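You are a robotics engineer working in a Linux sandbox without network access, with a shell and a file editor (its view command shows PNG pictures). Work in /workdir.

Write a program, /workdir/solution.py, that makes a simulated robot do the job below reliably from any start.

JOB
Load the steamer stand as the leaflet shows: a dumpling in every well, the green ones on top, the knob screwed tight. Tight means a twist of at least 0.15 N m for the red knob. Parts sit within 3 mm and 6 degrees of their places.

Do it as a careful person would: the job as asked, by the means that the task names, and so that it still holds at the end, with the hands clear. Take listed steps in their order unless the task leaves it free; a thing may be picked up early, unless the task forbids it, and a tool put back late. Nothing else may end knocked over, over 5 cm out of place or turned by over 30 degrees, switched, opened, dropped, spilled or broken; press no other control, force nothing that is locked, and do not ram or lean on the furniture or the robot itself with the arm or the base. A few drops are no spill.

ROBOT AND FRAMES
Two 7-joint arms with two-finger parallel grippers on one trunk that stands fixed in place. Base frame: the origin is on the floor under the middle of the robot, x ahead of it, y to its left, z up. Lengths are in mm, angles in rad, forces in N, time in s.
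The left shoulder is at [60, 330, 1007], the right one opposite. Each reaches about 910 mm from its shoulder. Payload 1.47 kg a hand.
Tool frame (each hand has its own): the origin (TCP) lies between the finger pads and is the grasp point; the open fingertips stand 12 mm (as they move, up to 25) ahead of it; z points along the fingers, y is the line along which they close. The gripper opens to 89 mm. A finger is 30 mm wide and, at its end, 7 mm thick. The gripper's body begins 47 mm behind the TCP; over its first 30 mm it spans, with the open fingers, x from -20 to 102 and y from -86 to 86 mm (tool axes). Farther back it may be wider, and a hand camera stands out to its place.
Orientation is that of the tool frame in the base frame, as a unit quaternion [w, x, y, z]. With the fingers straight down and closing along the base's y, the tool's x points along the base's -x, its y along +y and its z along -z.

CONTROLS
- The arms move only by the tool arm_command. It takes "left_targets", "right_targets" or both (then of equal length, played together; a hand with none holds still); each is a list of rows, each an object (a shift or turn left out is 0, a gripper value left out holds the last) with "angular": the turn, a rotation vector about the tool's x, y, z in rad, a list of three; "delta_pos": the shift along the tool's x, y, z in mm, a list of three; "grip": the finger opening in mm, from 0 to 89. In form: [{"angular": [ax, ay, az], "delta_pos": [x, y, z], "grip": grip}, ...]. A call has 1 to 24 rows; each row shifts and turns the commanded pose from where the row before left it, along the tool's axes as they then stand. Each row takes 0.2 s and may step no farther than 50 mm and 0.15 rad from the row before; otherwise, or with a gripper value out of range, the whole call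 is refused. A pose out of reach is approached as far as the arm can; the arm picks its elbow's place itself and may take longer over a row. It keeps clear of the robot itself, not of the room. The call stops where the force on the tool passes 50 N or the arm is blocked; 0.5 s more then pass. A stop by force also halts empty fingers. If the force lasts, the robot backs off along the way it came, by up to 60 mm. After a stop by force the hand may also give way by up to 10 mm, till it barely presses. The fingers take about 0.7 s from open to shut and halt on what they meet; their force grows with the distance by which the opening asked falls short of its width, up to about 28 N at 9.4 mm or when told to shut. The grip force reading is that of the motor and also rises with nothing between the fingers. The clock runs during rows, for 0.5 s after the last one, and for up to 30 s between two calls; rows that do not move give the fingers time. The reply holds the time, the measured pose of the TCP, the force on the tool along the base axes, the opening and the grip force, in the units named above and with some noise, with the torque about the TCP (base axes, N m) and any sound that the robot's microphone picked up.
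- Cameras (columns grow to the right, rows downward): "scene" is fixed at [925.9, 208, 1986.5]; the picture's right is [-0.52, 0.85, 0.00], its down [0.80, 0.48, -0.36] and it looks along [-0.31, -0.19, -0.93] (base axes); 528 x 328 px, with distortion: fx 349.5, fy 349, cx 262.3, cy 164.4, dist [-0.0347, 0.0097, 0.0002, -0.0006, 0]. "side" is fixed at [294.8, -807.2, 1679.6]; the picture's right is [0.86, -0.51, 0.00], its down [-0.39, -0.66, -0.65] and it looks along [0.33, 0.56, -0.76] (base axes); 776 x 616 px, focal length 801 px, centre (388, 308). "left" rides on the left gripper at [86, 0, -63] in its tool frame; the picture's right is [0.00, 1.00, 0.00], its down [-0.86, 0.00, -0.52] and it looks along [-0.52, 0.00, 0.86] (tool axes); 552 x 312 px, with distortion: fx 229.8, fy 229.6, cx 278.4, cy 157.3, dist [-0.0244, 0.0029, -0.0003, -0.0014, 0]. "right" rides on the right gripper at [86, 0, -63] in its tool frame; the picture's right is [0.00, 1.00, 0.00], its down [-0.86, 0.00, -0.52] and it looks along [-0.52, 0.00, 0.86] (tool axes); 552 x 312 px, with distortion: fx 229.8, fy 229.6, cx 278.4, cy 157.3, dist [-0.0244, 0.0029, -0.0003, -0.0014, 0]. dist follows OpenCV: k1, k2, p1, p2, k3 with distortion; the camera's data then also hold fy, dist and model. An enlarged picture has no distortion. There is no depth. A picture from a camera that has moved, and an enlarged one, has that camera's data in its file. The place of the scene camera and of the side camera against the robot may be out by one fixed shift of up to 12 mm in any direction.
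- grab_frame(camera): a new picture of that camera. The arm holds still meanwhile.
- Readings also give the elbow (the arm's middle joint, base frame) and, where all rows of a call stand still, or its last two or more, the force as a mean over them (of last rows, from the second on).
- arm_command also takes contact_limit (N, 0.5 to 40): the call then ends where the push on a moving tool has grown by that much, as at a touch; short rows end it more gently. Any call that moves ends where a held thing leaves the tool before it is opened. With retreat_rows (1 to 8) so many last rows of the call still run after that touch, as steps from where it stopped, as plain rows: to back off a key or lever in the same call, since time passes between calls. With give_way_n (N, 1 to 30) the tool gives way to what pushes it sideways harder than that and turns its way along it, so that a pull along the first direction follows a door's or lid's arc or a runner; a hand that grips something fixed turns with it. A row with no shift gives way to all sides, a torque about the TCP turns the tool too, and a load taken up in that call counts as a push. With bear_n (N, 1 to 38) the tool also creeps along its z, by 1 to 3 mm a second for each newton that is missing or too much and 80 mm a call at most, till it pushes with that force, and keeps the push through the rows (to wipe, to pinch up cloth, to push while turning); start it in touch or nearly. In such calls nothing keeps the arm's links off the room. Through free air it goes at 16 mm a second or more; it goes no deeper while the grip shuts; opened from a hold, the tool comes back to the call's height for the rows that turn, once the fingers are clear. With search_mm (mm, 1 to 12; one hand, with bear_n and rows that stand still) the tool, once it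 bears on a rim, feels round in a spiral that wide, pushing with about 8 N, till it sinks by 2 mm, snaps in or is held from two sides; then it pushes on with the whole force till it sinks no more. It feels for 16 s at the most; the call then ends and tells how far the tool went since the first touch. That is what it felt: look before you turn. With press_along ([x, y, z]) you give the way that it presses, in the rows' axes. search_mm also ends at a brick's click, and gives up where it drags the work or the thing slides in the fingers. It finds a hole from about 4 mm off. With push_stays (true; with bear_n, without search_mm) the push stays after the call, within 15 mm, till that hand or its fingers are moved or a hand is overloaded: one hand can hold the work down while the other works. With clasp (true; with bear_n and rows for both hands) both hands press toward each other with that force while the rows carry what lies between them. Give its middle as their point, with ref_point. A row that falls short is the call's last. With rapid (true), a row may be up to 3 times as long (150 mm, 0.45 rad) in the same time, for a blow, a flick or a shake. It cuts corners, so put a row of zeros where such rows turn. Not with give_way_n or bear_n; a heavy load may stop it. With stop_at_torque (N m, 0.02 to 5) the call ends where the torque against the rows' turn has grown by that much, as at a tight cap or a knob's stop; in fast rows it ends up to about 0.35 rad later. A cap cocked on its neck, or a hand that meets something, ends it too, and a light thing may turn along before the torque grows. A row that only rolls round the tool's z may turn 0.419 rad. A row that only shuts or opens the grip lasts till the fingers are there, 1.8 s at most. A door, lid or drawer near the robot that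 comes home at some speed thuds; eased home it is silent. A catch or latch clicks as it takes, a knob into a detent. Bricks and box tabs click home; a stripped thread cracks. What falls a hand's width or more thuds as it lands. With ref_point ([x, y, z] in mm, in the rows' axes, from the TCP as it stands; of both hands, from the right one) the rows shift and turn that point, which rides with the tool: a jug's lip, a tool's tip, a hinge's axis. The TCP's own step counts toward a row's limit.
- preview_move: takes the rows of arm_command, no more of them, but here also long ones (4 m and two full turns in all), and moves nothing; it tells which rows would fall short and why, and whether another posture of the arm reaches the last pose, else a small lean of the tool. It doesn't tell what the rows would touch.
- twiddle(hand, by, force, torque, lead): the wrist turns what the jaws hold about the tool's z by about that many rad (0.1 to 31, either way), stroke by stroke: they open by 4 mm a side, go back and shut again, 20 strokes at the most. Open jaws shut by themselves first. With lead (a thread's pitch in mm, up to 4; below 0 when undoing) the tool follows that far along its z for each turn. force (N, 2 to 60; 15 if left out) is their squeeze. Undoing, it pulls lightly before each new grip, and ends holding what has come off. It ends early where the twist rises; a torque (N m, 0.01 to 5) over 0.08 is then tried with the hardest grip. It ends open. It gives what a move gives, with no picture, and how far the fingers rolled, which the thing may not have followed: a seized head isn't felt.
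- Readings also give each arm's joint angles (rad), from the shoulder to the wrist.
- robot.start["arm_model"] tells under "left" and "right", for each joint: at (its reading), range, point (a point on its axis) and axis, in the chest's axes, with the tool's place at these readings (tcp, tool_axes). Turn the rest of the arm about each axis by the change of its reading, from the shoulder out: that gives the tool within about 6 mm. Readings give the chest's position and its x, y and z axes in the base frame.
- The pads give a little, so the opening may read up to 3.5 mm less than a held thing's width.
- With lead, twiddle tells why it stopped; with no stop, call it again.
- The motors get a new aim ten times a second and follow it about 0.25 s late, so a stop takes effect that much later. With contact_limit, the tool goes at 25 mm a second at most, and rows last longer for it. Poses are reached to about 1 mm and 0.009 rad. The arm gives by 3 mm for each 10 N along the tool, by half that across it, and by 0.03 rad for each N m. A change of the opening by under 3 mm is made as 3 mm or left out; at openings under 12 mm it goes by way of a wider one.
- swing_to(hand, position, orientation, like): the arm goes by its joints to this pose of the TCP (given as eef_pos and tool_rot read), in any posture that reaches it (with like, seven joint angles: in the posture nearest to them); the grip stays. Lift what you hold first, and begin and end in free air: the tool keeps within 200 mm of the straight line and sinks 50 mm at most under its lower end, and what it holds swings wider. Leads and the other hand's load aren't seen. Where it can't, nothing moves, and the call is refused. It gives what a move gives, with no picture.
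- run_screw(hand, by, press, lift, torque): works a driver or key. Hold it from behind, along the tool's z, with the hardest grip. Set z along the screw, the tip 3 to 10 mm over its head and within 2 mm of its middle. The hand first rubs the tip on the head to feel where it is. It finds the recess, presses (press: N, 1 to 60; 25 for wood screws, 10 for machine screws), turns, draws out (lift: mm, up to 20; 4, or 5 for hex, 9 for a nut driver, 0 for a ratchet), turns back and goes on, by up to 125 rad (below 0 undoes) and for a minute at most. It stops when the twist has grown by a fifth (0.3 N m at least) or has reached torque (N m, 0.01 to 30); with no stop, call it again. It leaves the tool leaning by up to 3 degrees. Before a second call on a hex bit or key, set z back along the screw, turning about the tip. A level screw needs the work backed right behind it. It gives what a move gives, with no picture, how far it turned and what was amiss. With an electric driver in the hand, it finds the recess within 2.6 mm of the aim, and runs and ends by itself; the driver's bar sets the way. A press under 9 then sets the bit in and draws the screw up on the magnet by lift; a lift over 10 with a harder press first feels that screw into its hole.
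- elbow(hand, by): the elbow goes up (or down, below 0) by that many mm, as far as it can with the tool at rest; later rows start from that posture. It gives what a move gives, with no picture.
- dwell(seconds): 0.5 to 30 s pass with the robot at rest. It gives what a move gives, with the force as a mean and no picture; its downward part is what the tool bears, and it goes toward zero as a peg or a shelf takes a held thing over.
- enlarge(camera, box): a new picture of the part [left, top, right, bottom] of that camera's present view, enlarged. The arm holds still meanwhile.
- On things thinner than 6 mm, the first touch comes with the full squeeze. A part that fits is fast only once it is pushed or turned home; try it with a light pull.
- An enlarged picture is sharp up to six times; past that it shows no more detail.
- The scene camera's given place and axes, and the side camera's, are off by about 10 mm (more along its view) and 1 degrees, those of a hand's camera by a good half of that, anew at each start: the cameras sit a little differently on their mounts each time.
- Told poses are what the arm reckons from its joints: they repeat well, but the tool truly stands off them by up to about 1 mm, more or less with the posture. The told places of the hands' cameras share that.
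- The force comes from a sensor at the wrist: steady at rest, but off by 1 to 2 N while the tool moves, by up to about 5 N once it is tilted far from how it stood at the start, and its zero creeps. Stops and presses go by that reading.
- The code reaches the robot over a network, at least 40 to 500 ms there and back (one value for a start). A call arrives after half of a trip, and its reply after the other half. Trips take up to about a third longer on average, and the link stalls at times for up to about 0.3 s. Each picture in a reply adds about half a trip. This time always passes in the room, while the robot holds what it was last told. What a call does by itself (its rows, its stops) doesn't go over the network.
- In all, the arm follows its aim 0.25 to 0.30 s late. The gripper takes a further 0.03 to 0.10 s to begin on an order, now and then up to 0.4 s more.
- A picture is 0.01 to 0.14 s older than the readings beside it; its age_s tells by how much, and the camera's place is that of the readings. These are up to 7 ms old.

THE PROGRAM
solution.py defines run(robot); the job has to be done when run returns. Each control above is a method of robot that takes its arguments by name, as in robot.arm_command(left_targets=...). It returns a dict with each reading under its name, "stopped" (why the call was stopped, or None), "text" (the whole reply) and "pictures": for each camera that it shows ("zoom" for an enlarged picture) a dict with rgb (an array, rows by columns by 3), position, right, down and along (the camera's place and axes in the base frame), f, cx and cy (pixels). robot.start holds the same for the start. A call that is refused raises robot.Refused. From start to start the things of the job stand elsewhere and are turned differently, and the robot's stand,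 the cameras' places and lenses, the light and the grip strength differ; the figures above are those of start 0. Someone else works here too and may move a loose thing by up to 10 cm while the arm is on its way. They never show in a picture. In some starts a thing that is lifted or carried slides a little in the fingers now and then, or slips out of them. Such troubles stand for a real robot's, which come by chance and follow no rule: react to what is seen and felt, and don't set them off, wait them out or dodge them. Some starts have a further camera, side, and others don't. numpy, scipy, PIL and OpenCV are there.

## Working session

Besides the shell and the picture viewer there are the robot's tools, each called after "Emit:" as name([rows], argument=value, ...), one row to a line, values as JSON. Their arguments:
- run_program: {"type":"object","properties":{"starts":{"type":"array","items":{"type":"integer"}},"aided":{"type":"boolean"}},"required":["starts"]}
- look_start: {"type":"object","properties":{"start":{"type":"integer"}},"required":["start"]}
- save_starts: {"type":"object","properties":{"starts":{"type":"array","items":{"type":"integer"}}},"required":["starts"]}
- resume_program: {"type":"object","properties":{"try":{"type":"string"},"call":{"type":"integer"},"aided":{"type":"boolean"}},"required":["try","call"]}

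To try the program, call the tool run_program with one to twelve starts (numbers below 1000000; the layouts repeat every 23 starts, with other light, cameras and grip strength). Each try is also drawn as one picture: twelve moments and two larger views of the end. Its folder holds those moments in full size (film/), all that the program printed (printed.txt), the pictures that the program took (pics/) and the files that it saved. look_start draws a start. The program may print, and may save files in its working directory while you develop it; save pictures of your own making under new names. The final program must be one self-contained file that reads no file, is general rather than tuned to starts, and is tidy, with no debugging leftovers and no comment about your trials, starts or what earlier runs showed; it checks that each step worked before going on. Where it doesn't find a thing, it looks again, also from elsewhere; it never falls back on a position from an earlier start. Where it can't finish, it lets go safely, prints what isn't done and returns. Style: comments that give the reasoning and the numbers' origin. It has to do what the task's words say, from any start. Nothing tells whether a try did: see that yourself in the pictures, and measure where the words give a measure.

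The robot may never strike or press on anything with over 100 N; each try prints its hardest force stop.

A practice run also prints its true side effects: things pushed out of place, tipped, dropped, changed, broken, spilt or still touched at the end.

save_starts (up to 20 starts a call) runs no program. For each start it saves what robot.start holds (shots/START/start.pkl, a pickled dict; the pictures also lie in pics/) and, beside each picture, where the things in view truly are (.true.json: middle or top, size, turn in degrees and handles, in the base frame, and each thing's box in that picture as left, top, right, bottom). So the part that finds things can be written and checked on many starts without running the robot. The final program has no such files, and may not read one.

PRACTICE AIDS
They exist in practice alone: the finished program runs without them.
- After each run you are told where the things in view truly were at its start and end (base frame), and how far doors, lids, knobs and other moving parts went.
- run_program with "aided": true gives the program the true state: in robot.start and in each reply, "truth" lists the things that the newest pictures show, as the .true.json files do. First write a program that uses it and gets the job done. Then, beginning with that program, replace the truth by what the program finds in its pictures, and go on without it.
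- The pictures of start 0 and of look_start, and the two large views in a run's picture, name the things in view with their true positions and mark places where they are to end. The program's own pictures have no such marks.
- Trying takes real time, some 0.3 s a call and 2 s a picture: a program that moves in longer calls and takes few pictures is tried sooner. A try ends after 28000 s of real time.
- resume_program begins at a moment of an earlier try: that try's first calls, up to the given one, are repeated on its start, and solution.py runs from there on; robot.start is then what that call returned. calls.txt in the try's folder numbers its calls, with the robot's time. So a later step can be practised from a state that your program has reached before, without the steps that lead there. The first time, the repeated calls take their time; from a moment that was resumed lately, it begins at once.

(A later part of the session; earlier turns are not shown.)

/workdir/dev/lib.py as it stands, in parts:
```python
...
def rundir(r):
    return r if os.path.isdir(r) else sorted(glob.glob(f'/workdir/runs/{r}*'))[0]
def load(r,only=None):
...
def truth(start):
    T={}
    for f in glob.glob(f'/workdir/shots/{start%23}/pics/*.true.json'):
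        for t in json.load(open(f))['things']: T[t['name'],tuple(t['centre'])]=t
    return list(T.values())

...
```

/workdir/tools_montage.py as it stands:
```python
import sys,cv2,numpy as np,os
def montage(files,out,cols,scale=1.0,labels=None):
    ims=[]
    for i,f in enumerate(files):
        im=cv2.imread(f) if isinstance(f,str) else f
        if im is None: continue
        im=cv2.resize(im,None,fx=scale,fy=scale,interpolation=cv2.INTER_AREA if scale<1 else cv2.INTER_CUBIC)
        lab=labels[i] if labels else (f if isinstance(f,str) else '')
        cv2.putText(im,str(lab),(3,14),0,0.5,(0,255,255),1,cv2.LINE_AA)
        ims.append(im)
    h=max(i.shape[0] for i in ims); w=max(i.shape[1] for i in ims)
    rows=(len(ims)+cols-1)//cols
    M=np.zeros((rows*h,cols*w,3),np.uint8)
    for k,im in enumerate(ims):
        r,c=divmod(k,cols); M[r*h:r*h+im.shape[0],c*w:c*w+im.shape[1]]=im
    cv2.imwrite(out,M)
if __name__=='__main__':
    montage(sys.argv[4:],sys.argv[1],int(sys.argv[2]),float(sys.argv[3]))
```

View /workdir/runs/043_start183/film.png

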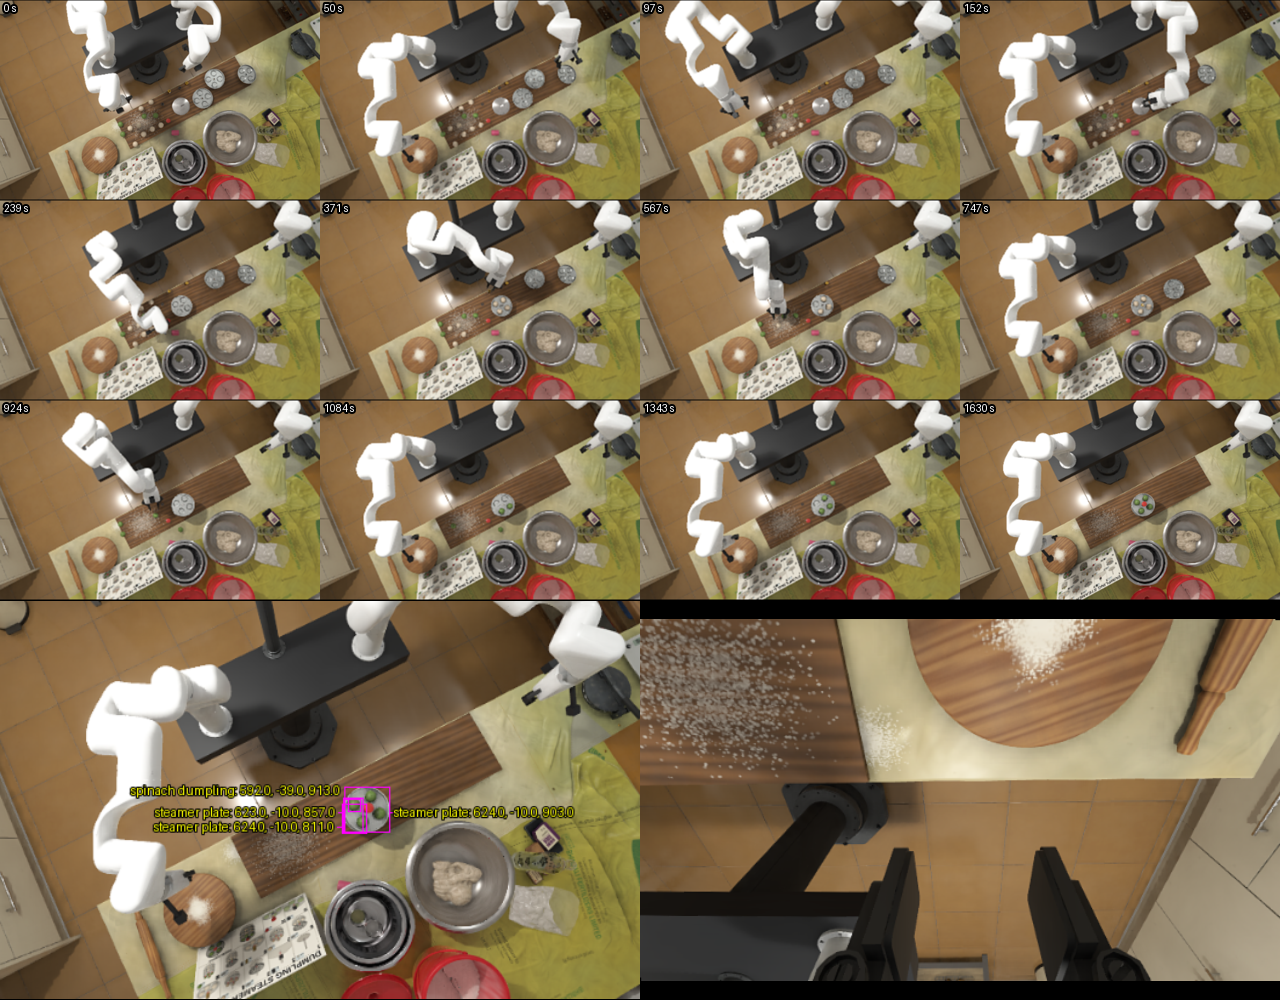

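```bash
cd /workdir; ls runs/043_start183 runs/043_start183/film; ls runs/043_start183/pics | wc -l; ls runs/043_start183/pics | head -8; cat runs/043_start183/pics/$(ls runs/043_start183/pics | grep zoom.json | sed -n 30p); python3 - <<'E'
import sys; sys.path.insert(0,'dev')
from lib import *
for t in truth(183): print(t['name'],t['centre'],t.get('size'),t.get('yaw'),t.get('tilt'))
E
```

```text
runs/043_start183:
calls.txt
film
film.png
pics
printed.txt
solution.py

runs/043_start183/film:
00_0s.png
01_50s.png
02_97s.png
03_152s.png
04_239s.png
05_371s.png
06_567s.png
07_747s.png
08_924s.png
09_1084s.png
10_1343s.png
11_1630s.png
522
000_left.json
000_left.png
000_right.json
000_right.png
000_scene.json
000_scene.png
000_side.json
000_side.png
{"position": [617.9, -171.2, 1117.7], "right": [-0.0003, -1.0, 0.0021], "down": [-1.0, 0.0003, 0.0027], "along": [-0.0027, -0.0021, -1.0], "f": 453.2, "cx": 275.8, "cy": 236.1, "age_s": 0.024}steamer stand [624.0, -8.0, 853.0] [128.0, 128.0, 169.0] -90.0 0
short spacer [550.0, -120.0, 780.0] [20.0, 20.0, 22.0] 68.0 0
steamer plate [642.0, 534.0, 777.0] [146.0, 146.0, 17.0] 156.0 7
wheat dumpling [676.0, -199.0, 783.0] [38.0, 38.0, 29.0] 73.0 0
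wheat dumpling [605.0, -339.0, 783.0] [38.0, 38.0, 29.0] 71.0 0
wheat dumpling [499.0, -185.0, 783.0] [38.0, 38.0, 29.0] -66.0 0
wheat dumpling [672.0, -266.0, 783.0] [38.0, 38.0, 29.0] 137.0 0
long spacer [497.0, 103.0, 788.0] [20.0, 20.0, 38.0] 57.0 0
steamer plate [561.0, 304.0, 777.0] [146.0, 146.0, 17.0] -70.0 0
wheat dumpling [595.0, -401.0, 783.0] [38.0, 38.0, 29.0] 9.0 0
wheat dumpling [506.0, -269.0, 783.0] [38.0, 38.0, 29.0] 179.0 0
wheat dumpling [675.0, -335.0, 783.0] [38.0, 38.0, 29.0] -145.0 0
wheat dumpling [709.0, -419.0, 783.0] [38.0, 38.0, 29.0] -91.0 0
long spacer [491.0, -35.0, 788.0] [20.0, 20.0, 38.0] 113.0 0
steamer plate [645.0, 156.0, 777.0] [146.0, 146.0, 17.0] -50.0 0
spinach dumpling [565.0, -275.0, 783.0] [38.0, 38.0, 29.0] 158.0 0
```

```bash
cd /workdir && cat > dev/z2.py <<'E'
"usage: z2.py run t0 t1 [every] : the program's pictures between two clock times"
from lib import *
d=rundir(sys.argv[1]); t0,t1=map(float,sys.argv[2:4])
calls=[l.split() for l in open(d+'/calls.txt')]; E=[(int(c[0]),float(c[1])) for c in calls if c[3]=='enlarge']
files=sorted(glob.glob(d+'/pics/*_zoom.png'),key=lambda f:int(os.path.basename(f).split('_')[0]))
print(len(E),len(files)); ims=[];lab=[]
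for (n,t),f in zip(E,files):
    if t0<=t<=t1:
        j=json.load(open(f[:-3]+'json')); print(n,t,os.path.basename(f),j['position'],j['f'])
        ims.append(cv2.resize(cv2.imread(f),(320,181),interpolation=cv2.INTER_AREA)); lab.append(f"{os.path.basename(f)[:3]} {t:.0f}s")
montage(ims,'tmp/m1.png',6,1,lab)
E
python3 dev/z2.py 043_start183 915 1090
```

```text
257 257
649 920.4 703_zoom.png [437.4, -155.7, 846.4] 719.7
654 929.5 709_zoom.png [656.0, -170.3, 949.9] 818.5
667 947.9 722_zoom.png [696.2, 70.3, 1053.5] 347.0
668 948.0 723_zoom.png [696.2, 70.3, 1053.6] 545.3
674 955.2 729_zoom.png [693.7, 72.1, 1080.0] 837.5
678 963.2 733_zoom.png [446.6, -591.2, 840.1] 727.6
682 972.3 737_zoom.png [455.9, -298.5, 839.9] 727.0
687 981.8 743_zoom.png [555.9, -527.4, 934.3] 774.6
699 1000.7 755_zoom.png [718.9, -92.3, 1039.5] 357.8
700 1000.8 756_zoom.png [718.9, -92.4, 1039.5] 536.5
705 1007.1 761_zoom.png [718.3, -91.5, 1063.3] 791.6
708 1012.9 764_zoom.png [655.3, -304.2, 840.3] 727.0
712 1022.0 768_zoom.png [442.9, -504.5, 840.6] 727.0
719 1034.0 776_zoom.png [606.4, -385.1, 935.0] 774.6
727 1045.5 784_zoom.png [550.1, -227.2, 909.8] 540.9
734 1056.7 791_zoom.png [752.5, 171.7, 1102.4] 453.2
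735 1056.8 792_zoom.png [752.4, 171.7, 1102.3] 221.1
737 1059.0 794_zoom.png [752.3, 372.0, 1102.4] 453.2
738 1059.1 795_zoom.png [752.3, 372.0, 1102.4] 221.1
740 1061.2 797_zoom.png [752.8, 572.0, 1102.8] 453.2
741 1061.4 798_zoom.png [752.7, 572.2, 1102.8] 221.1
743 1063.3 800_zoom.png [616.6, 671.4, 1102.4] 453.2
745 1065.5 802_zoom.png [616.3, 472.4, 1102.6] 453.2
748 1068.8 805_zoom.png [616.3, 272.1, 1102.5] 453.2
751 1071.8 808_zoom.png [616.3, 72.4, 1102.0] 453.2
754 1075.1 811_zoom.png [470.6, 171.7, 1101.5] 453.2
756 1077.2 813_zoom.png [470.7, 372.5, 1101.7] 453.2
759 1080.8 816_zoom.png [471.5, 571.6, 1102.2] 453.2
764 1088.8 822_zoom.png [754.0, -35.7, 1117.4] 453.2
765 1088.9 823_zoom.png [754.0, -35.8, 1117.5] 221.1
```

View /workdir/tmp/m1.png

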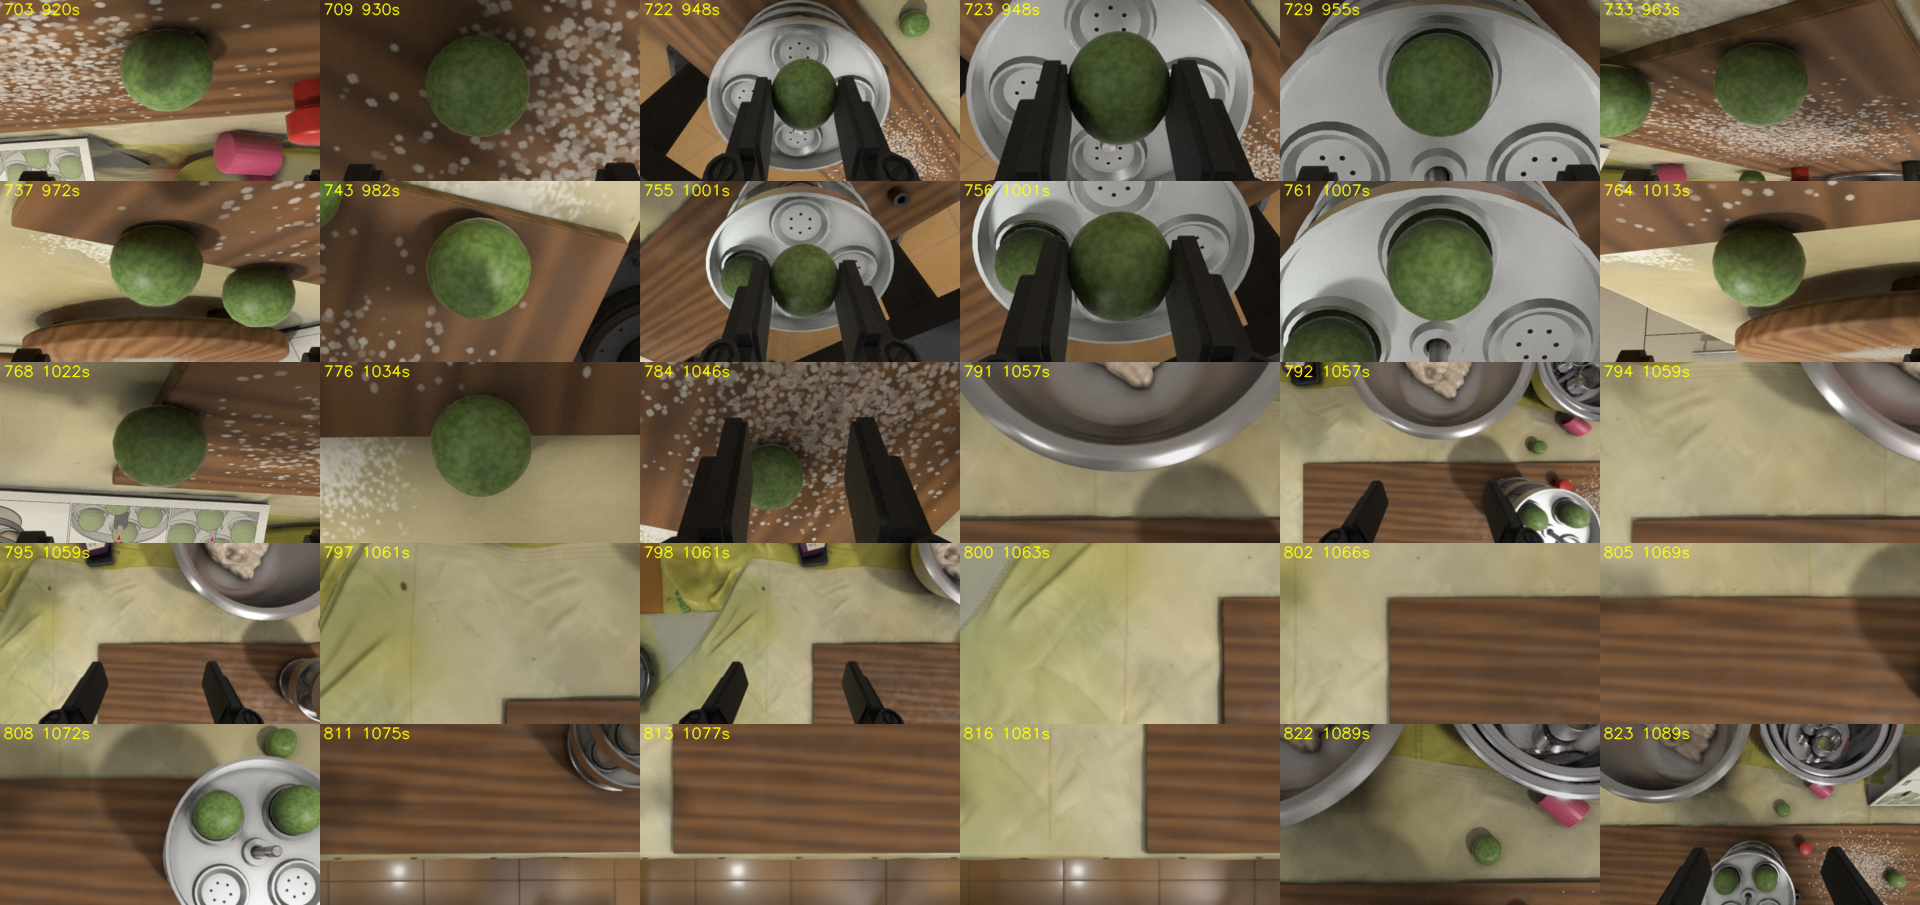

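```bash
cd /workdir && python3 dev/z2.py 043_start183 725 900 | tail -60; awk '$2>790 && $2<860' runs/043_start183/calls.txt | tr '\n' ';'
```

```text
257 257
509 726.0 559_zoom.png [471.6, -54.5, 1117.5] 453.2
511 728.2 561_zoom.png [470.5, -254.7, 1117.0] 453.2
514 731.8 564_zoom.png [471.4, -454.6, 1116.7] 453.2
521 750.8 572_zoom.png [644.9, 371.8, 934.0] 309.1
531 766.4 582_zoom.png [673.0, -7.7, 1090.4] 391.5
532 766.5 583_zoom.png [673.0, -7.7, 1090.4] 1179.3
533 766.7 584_zoom.png [672.9, -7.7, 1090.4] 275.2
539 775.2 590_zoom.png [705.4, 73.4, 1019.4] 275.2
544 781.0 595_zoom.png [705.1, 73.4, 1045.5] 292.3
552 794.1 604_zoom.png [627.6, -256.4, 948.8] 808.6
564 811.0 616_zoom.png [742.8, -14.0, 1053.2] 545.3
572 823.7 624_zoom.png [753.1, 139.1, 1101.0] 453.2
573 823.8 625_zoom.png [753.1, 139.2, 1101.1] 221.1
575 826.0 627_zoom.png [752.5, 339.1, 1101.8] 453.2
576 826.1 628_zoom.png [752.5, 339.1, 1101.8] 221.1
578 828.3 630_zoom.png [751.9, 539.1, 1102.2] 453.2
579 828.4 631_zoom.png [751.9, 539.1, 1102.1] 221.1
581 830.4 633_zoom.png [617.1, 639.4, 1101.9] 453.2
583 832.6 636_zoom.png [616.6, 439.8, 1101.6] 453.2
586 835.6 639_zoom.png [616.6, 240.1, 1100.9] 453.2
589 838.7 642_zoom.png [616.3, 40.1, 1101.3] 453.2
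592 842.1 645_zoom.png [470.5, 139.5, 1101.3] 453.2
594 844.3 647_zoom.png [470.5, 339.7, 1101.5] 453.2
597 848.8 650_zoom.png [471.5, 538.7, 1101.7] 453.2
601 855.5 654_zoom.png [752.6, -69.5, 1117.0] 453.2
602 855.7 655_zoom.png [752.6, -69.6, 1117.0] 221.1
604 857.8 657_zoom.png [752.1, -269.2, 1116.7] 453.2
605 858.0 658_zoom.png [752.2, -269.4, 1116.7] 221.1
607 860.1 660_zoom.png [752.5, -469.2, 1116.8] 453.2
608 860.2 661_zoom.png [752.5, -469.3, 1116.8] 221.1
610 862.2 663_zoom.png [616.9, -569.6, 1117.0] 453.2
613 865.3 666_zoom.png [616.5, -369.9, 1116.7] 453.2
616 868.7 669_zoom.png [616.7, -169.9, 1116.9] 453.2
619 872.0 672_zoom.png [617.0, 30.0, 1117.2] 453.2
622 875.3 675_zoom.png [471.3, -69.9, 1117.1] 453.2
624 877.5 678_zoom.png [471.3, -270.3, 1116.9] 453.2
627 881.0 681_zoom.png [471.0, -469.8, 1116.5] 453.2
634 899.1 688_zoom.png [680.1, -230.7, 829.9] 719.7
549 790.2 s arm_command;550 792.2 s arm_command;551 794.0 s arm_command;552 794.1 s enlarge;553 795.5 s arm_command;554 798.7 s arm_command;555 799.7 s arm_command;556 800.8 s dwell;557 801.9 s dwell;558 803.0 s dwell;559 804.0 s dwell;560 805.9 s arm_command;561 806.7 s arm_command;562 809.7 s arm_command;563 810.8 s dwell;564 811.0 s enlarge;565 812.0 s arm_command;566 812.8 s arm_command;567 813.7 s elbow;568 814.9 s arm_command;569 818.4 s arm_command;570 819.8 s arm_command;571 823.6 s arm_command;572 823.7 s enlarge;573 823.8 s enlarge;574 825.9 s arm_command;575 826.0 s enlarge;576 826.1 s enlarge;577 828.2 s arm_command;578 828.3 s enlarge;579 828.4 s enlarge;580 830.3 s arm_command;581 830.4 s enlarge;582 832.5 s arm_command;583 832.6 s enlarge;584 834.6 s arm_command;585 835.5 s elbow;586 835.6 s enlarge;587 837.7 s arm_command;588 838.6 s elbow;589 838.7 s enlarge;590 840.7 s arm_command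;591 842.1 s elbow;592 842.1 s enlarge;593 844.2 s arm_command;594 844.3 s enlarge;595 847.1 s arm_command;596 848.7 s elbow;597 848.8 s enlarge;598 850.7 s arm_command;599 851.9 s arm_command;600 855.3 s arm_command;601 855.5 s enlarge;602 855.7 s enlarge;603 857.7 s arm_command;604 857.8 s enlarge;605 858.0 s enlarge;
```

View /workdir/tmp/m1.png

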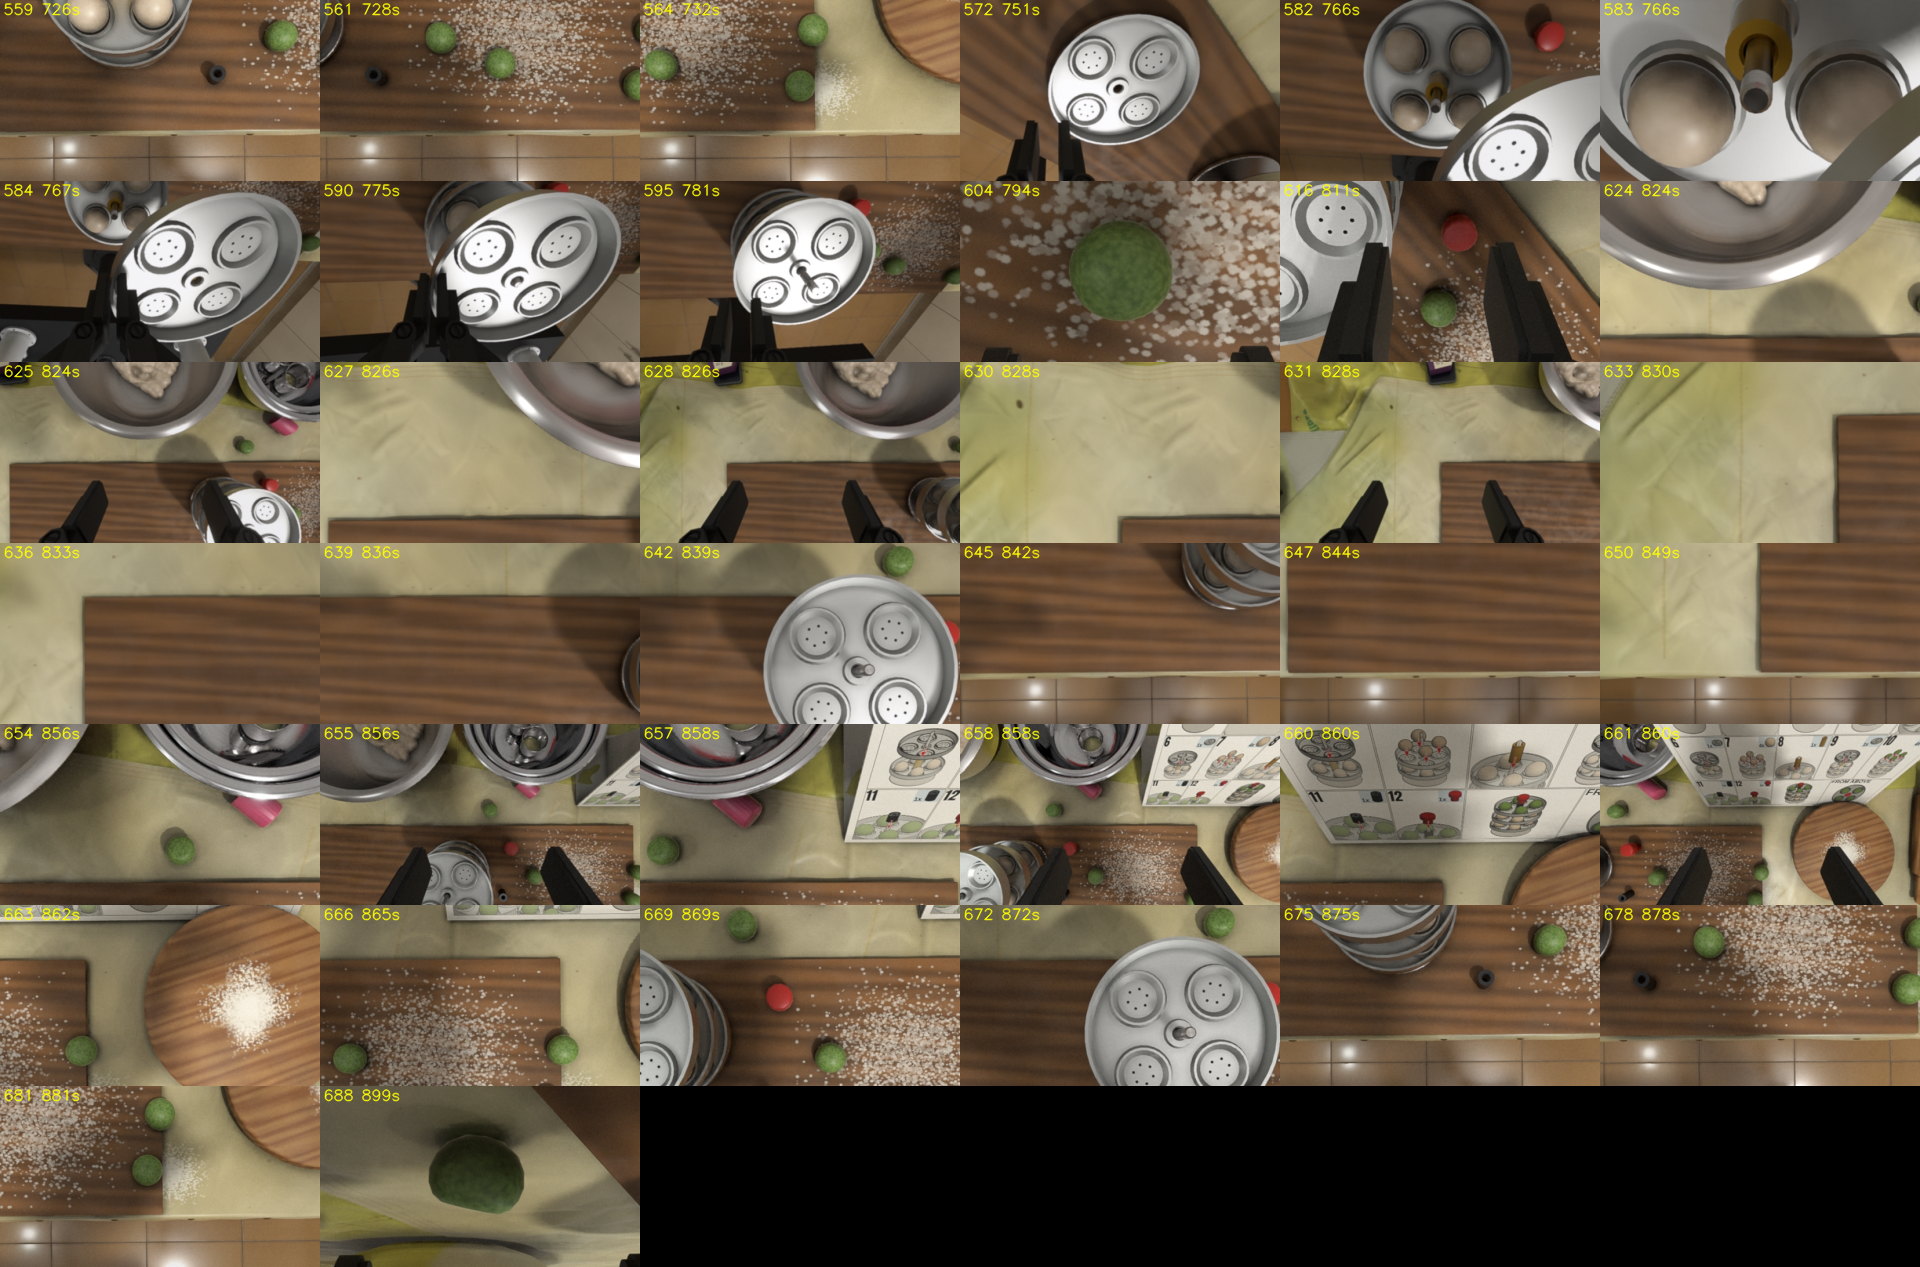

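```bash
cd /workdir && cat > dev/z3.py <<'E'
"usage: z3.py runprefix : top plate before the knob, knob after tightening, and the scene at the end"
from lib import *
ims=[];lab=[]
for d in sorted(glob.glob(f'runs/{sys.argv[1]}_*')):
    files=sorted(glob.glob(d+'/pics/*_zoom.png'),key=lambda f:int(os.path.basename(f).split('_')[0]))
    wide=[f for f in files[-9:] if json.load(open(f[:-3]+'json'))['f']<420][-1:] or files[-4:-3]
    end=cv2.imread(sorted(glob.glob(d+'/film/*.png'))[-1]); h,w=end.shape[:2]
    for im in cv2.imread(wide[0]),cv2.imread(files[-1]),end[int(.3*h):int(.8*h),int(.28*w):int(.83*w)]:
        ims.append(cv2.resize(im,(300,170),interpolation=cv2.INTER_AREA)); lab.append(d.split('start')[1])
montage(ims,'tmp/m1.png',6,1,lab)
E
python3 dev/z3.py 043
```

```text
(no output)
```

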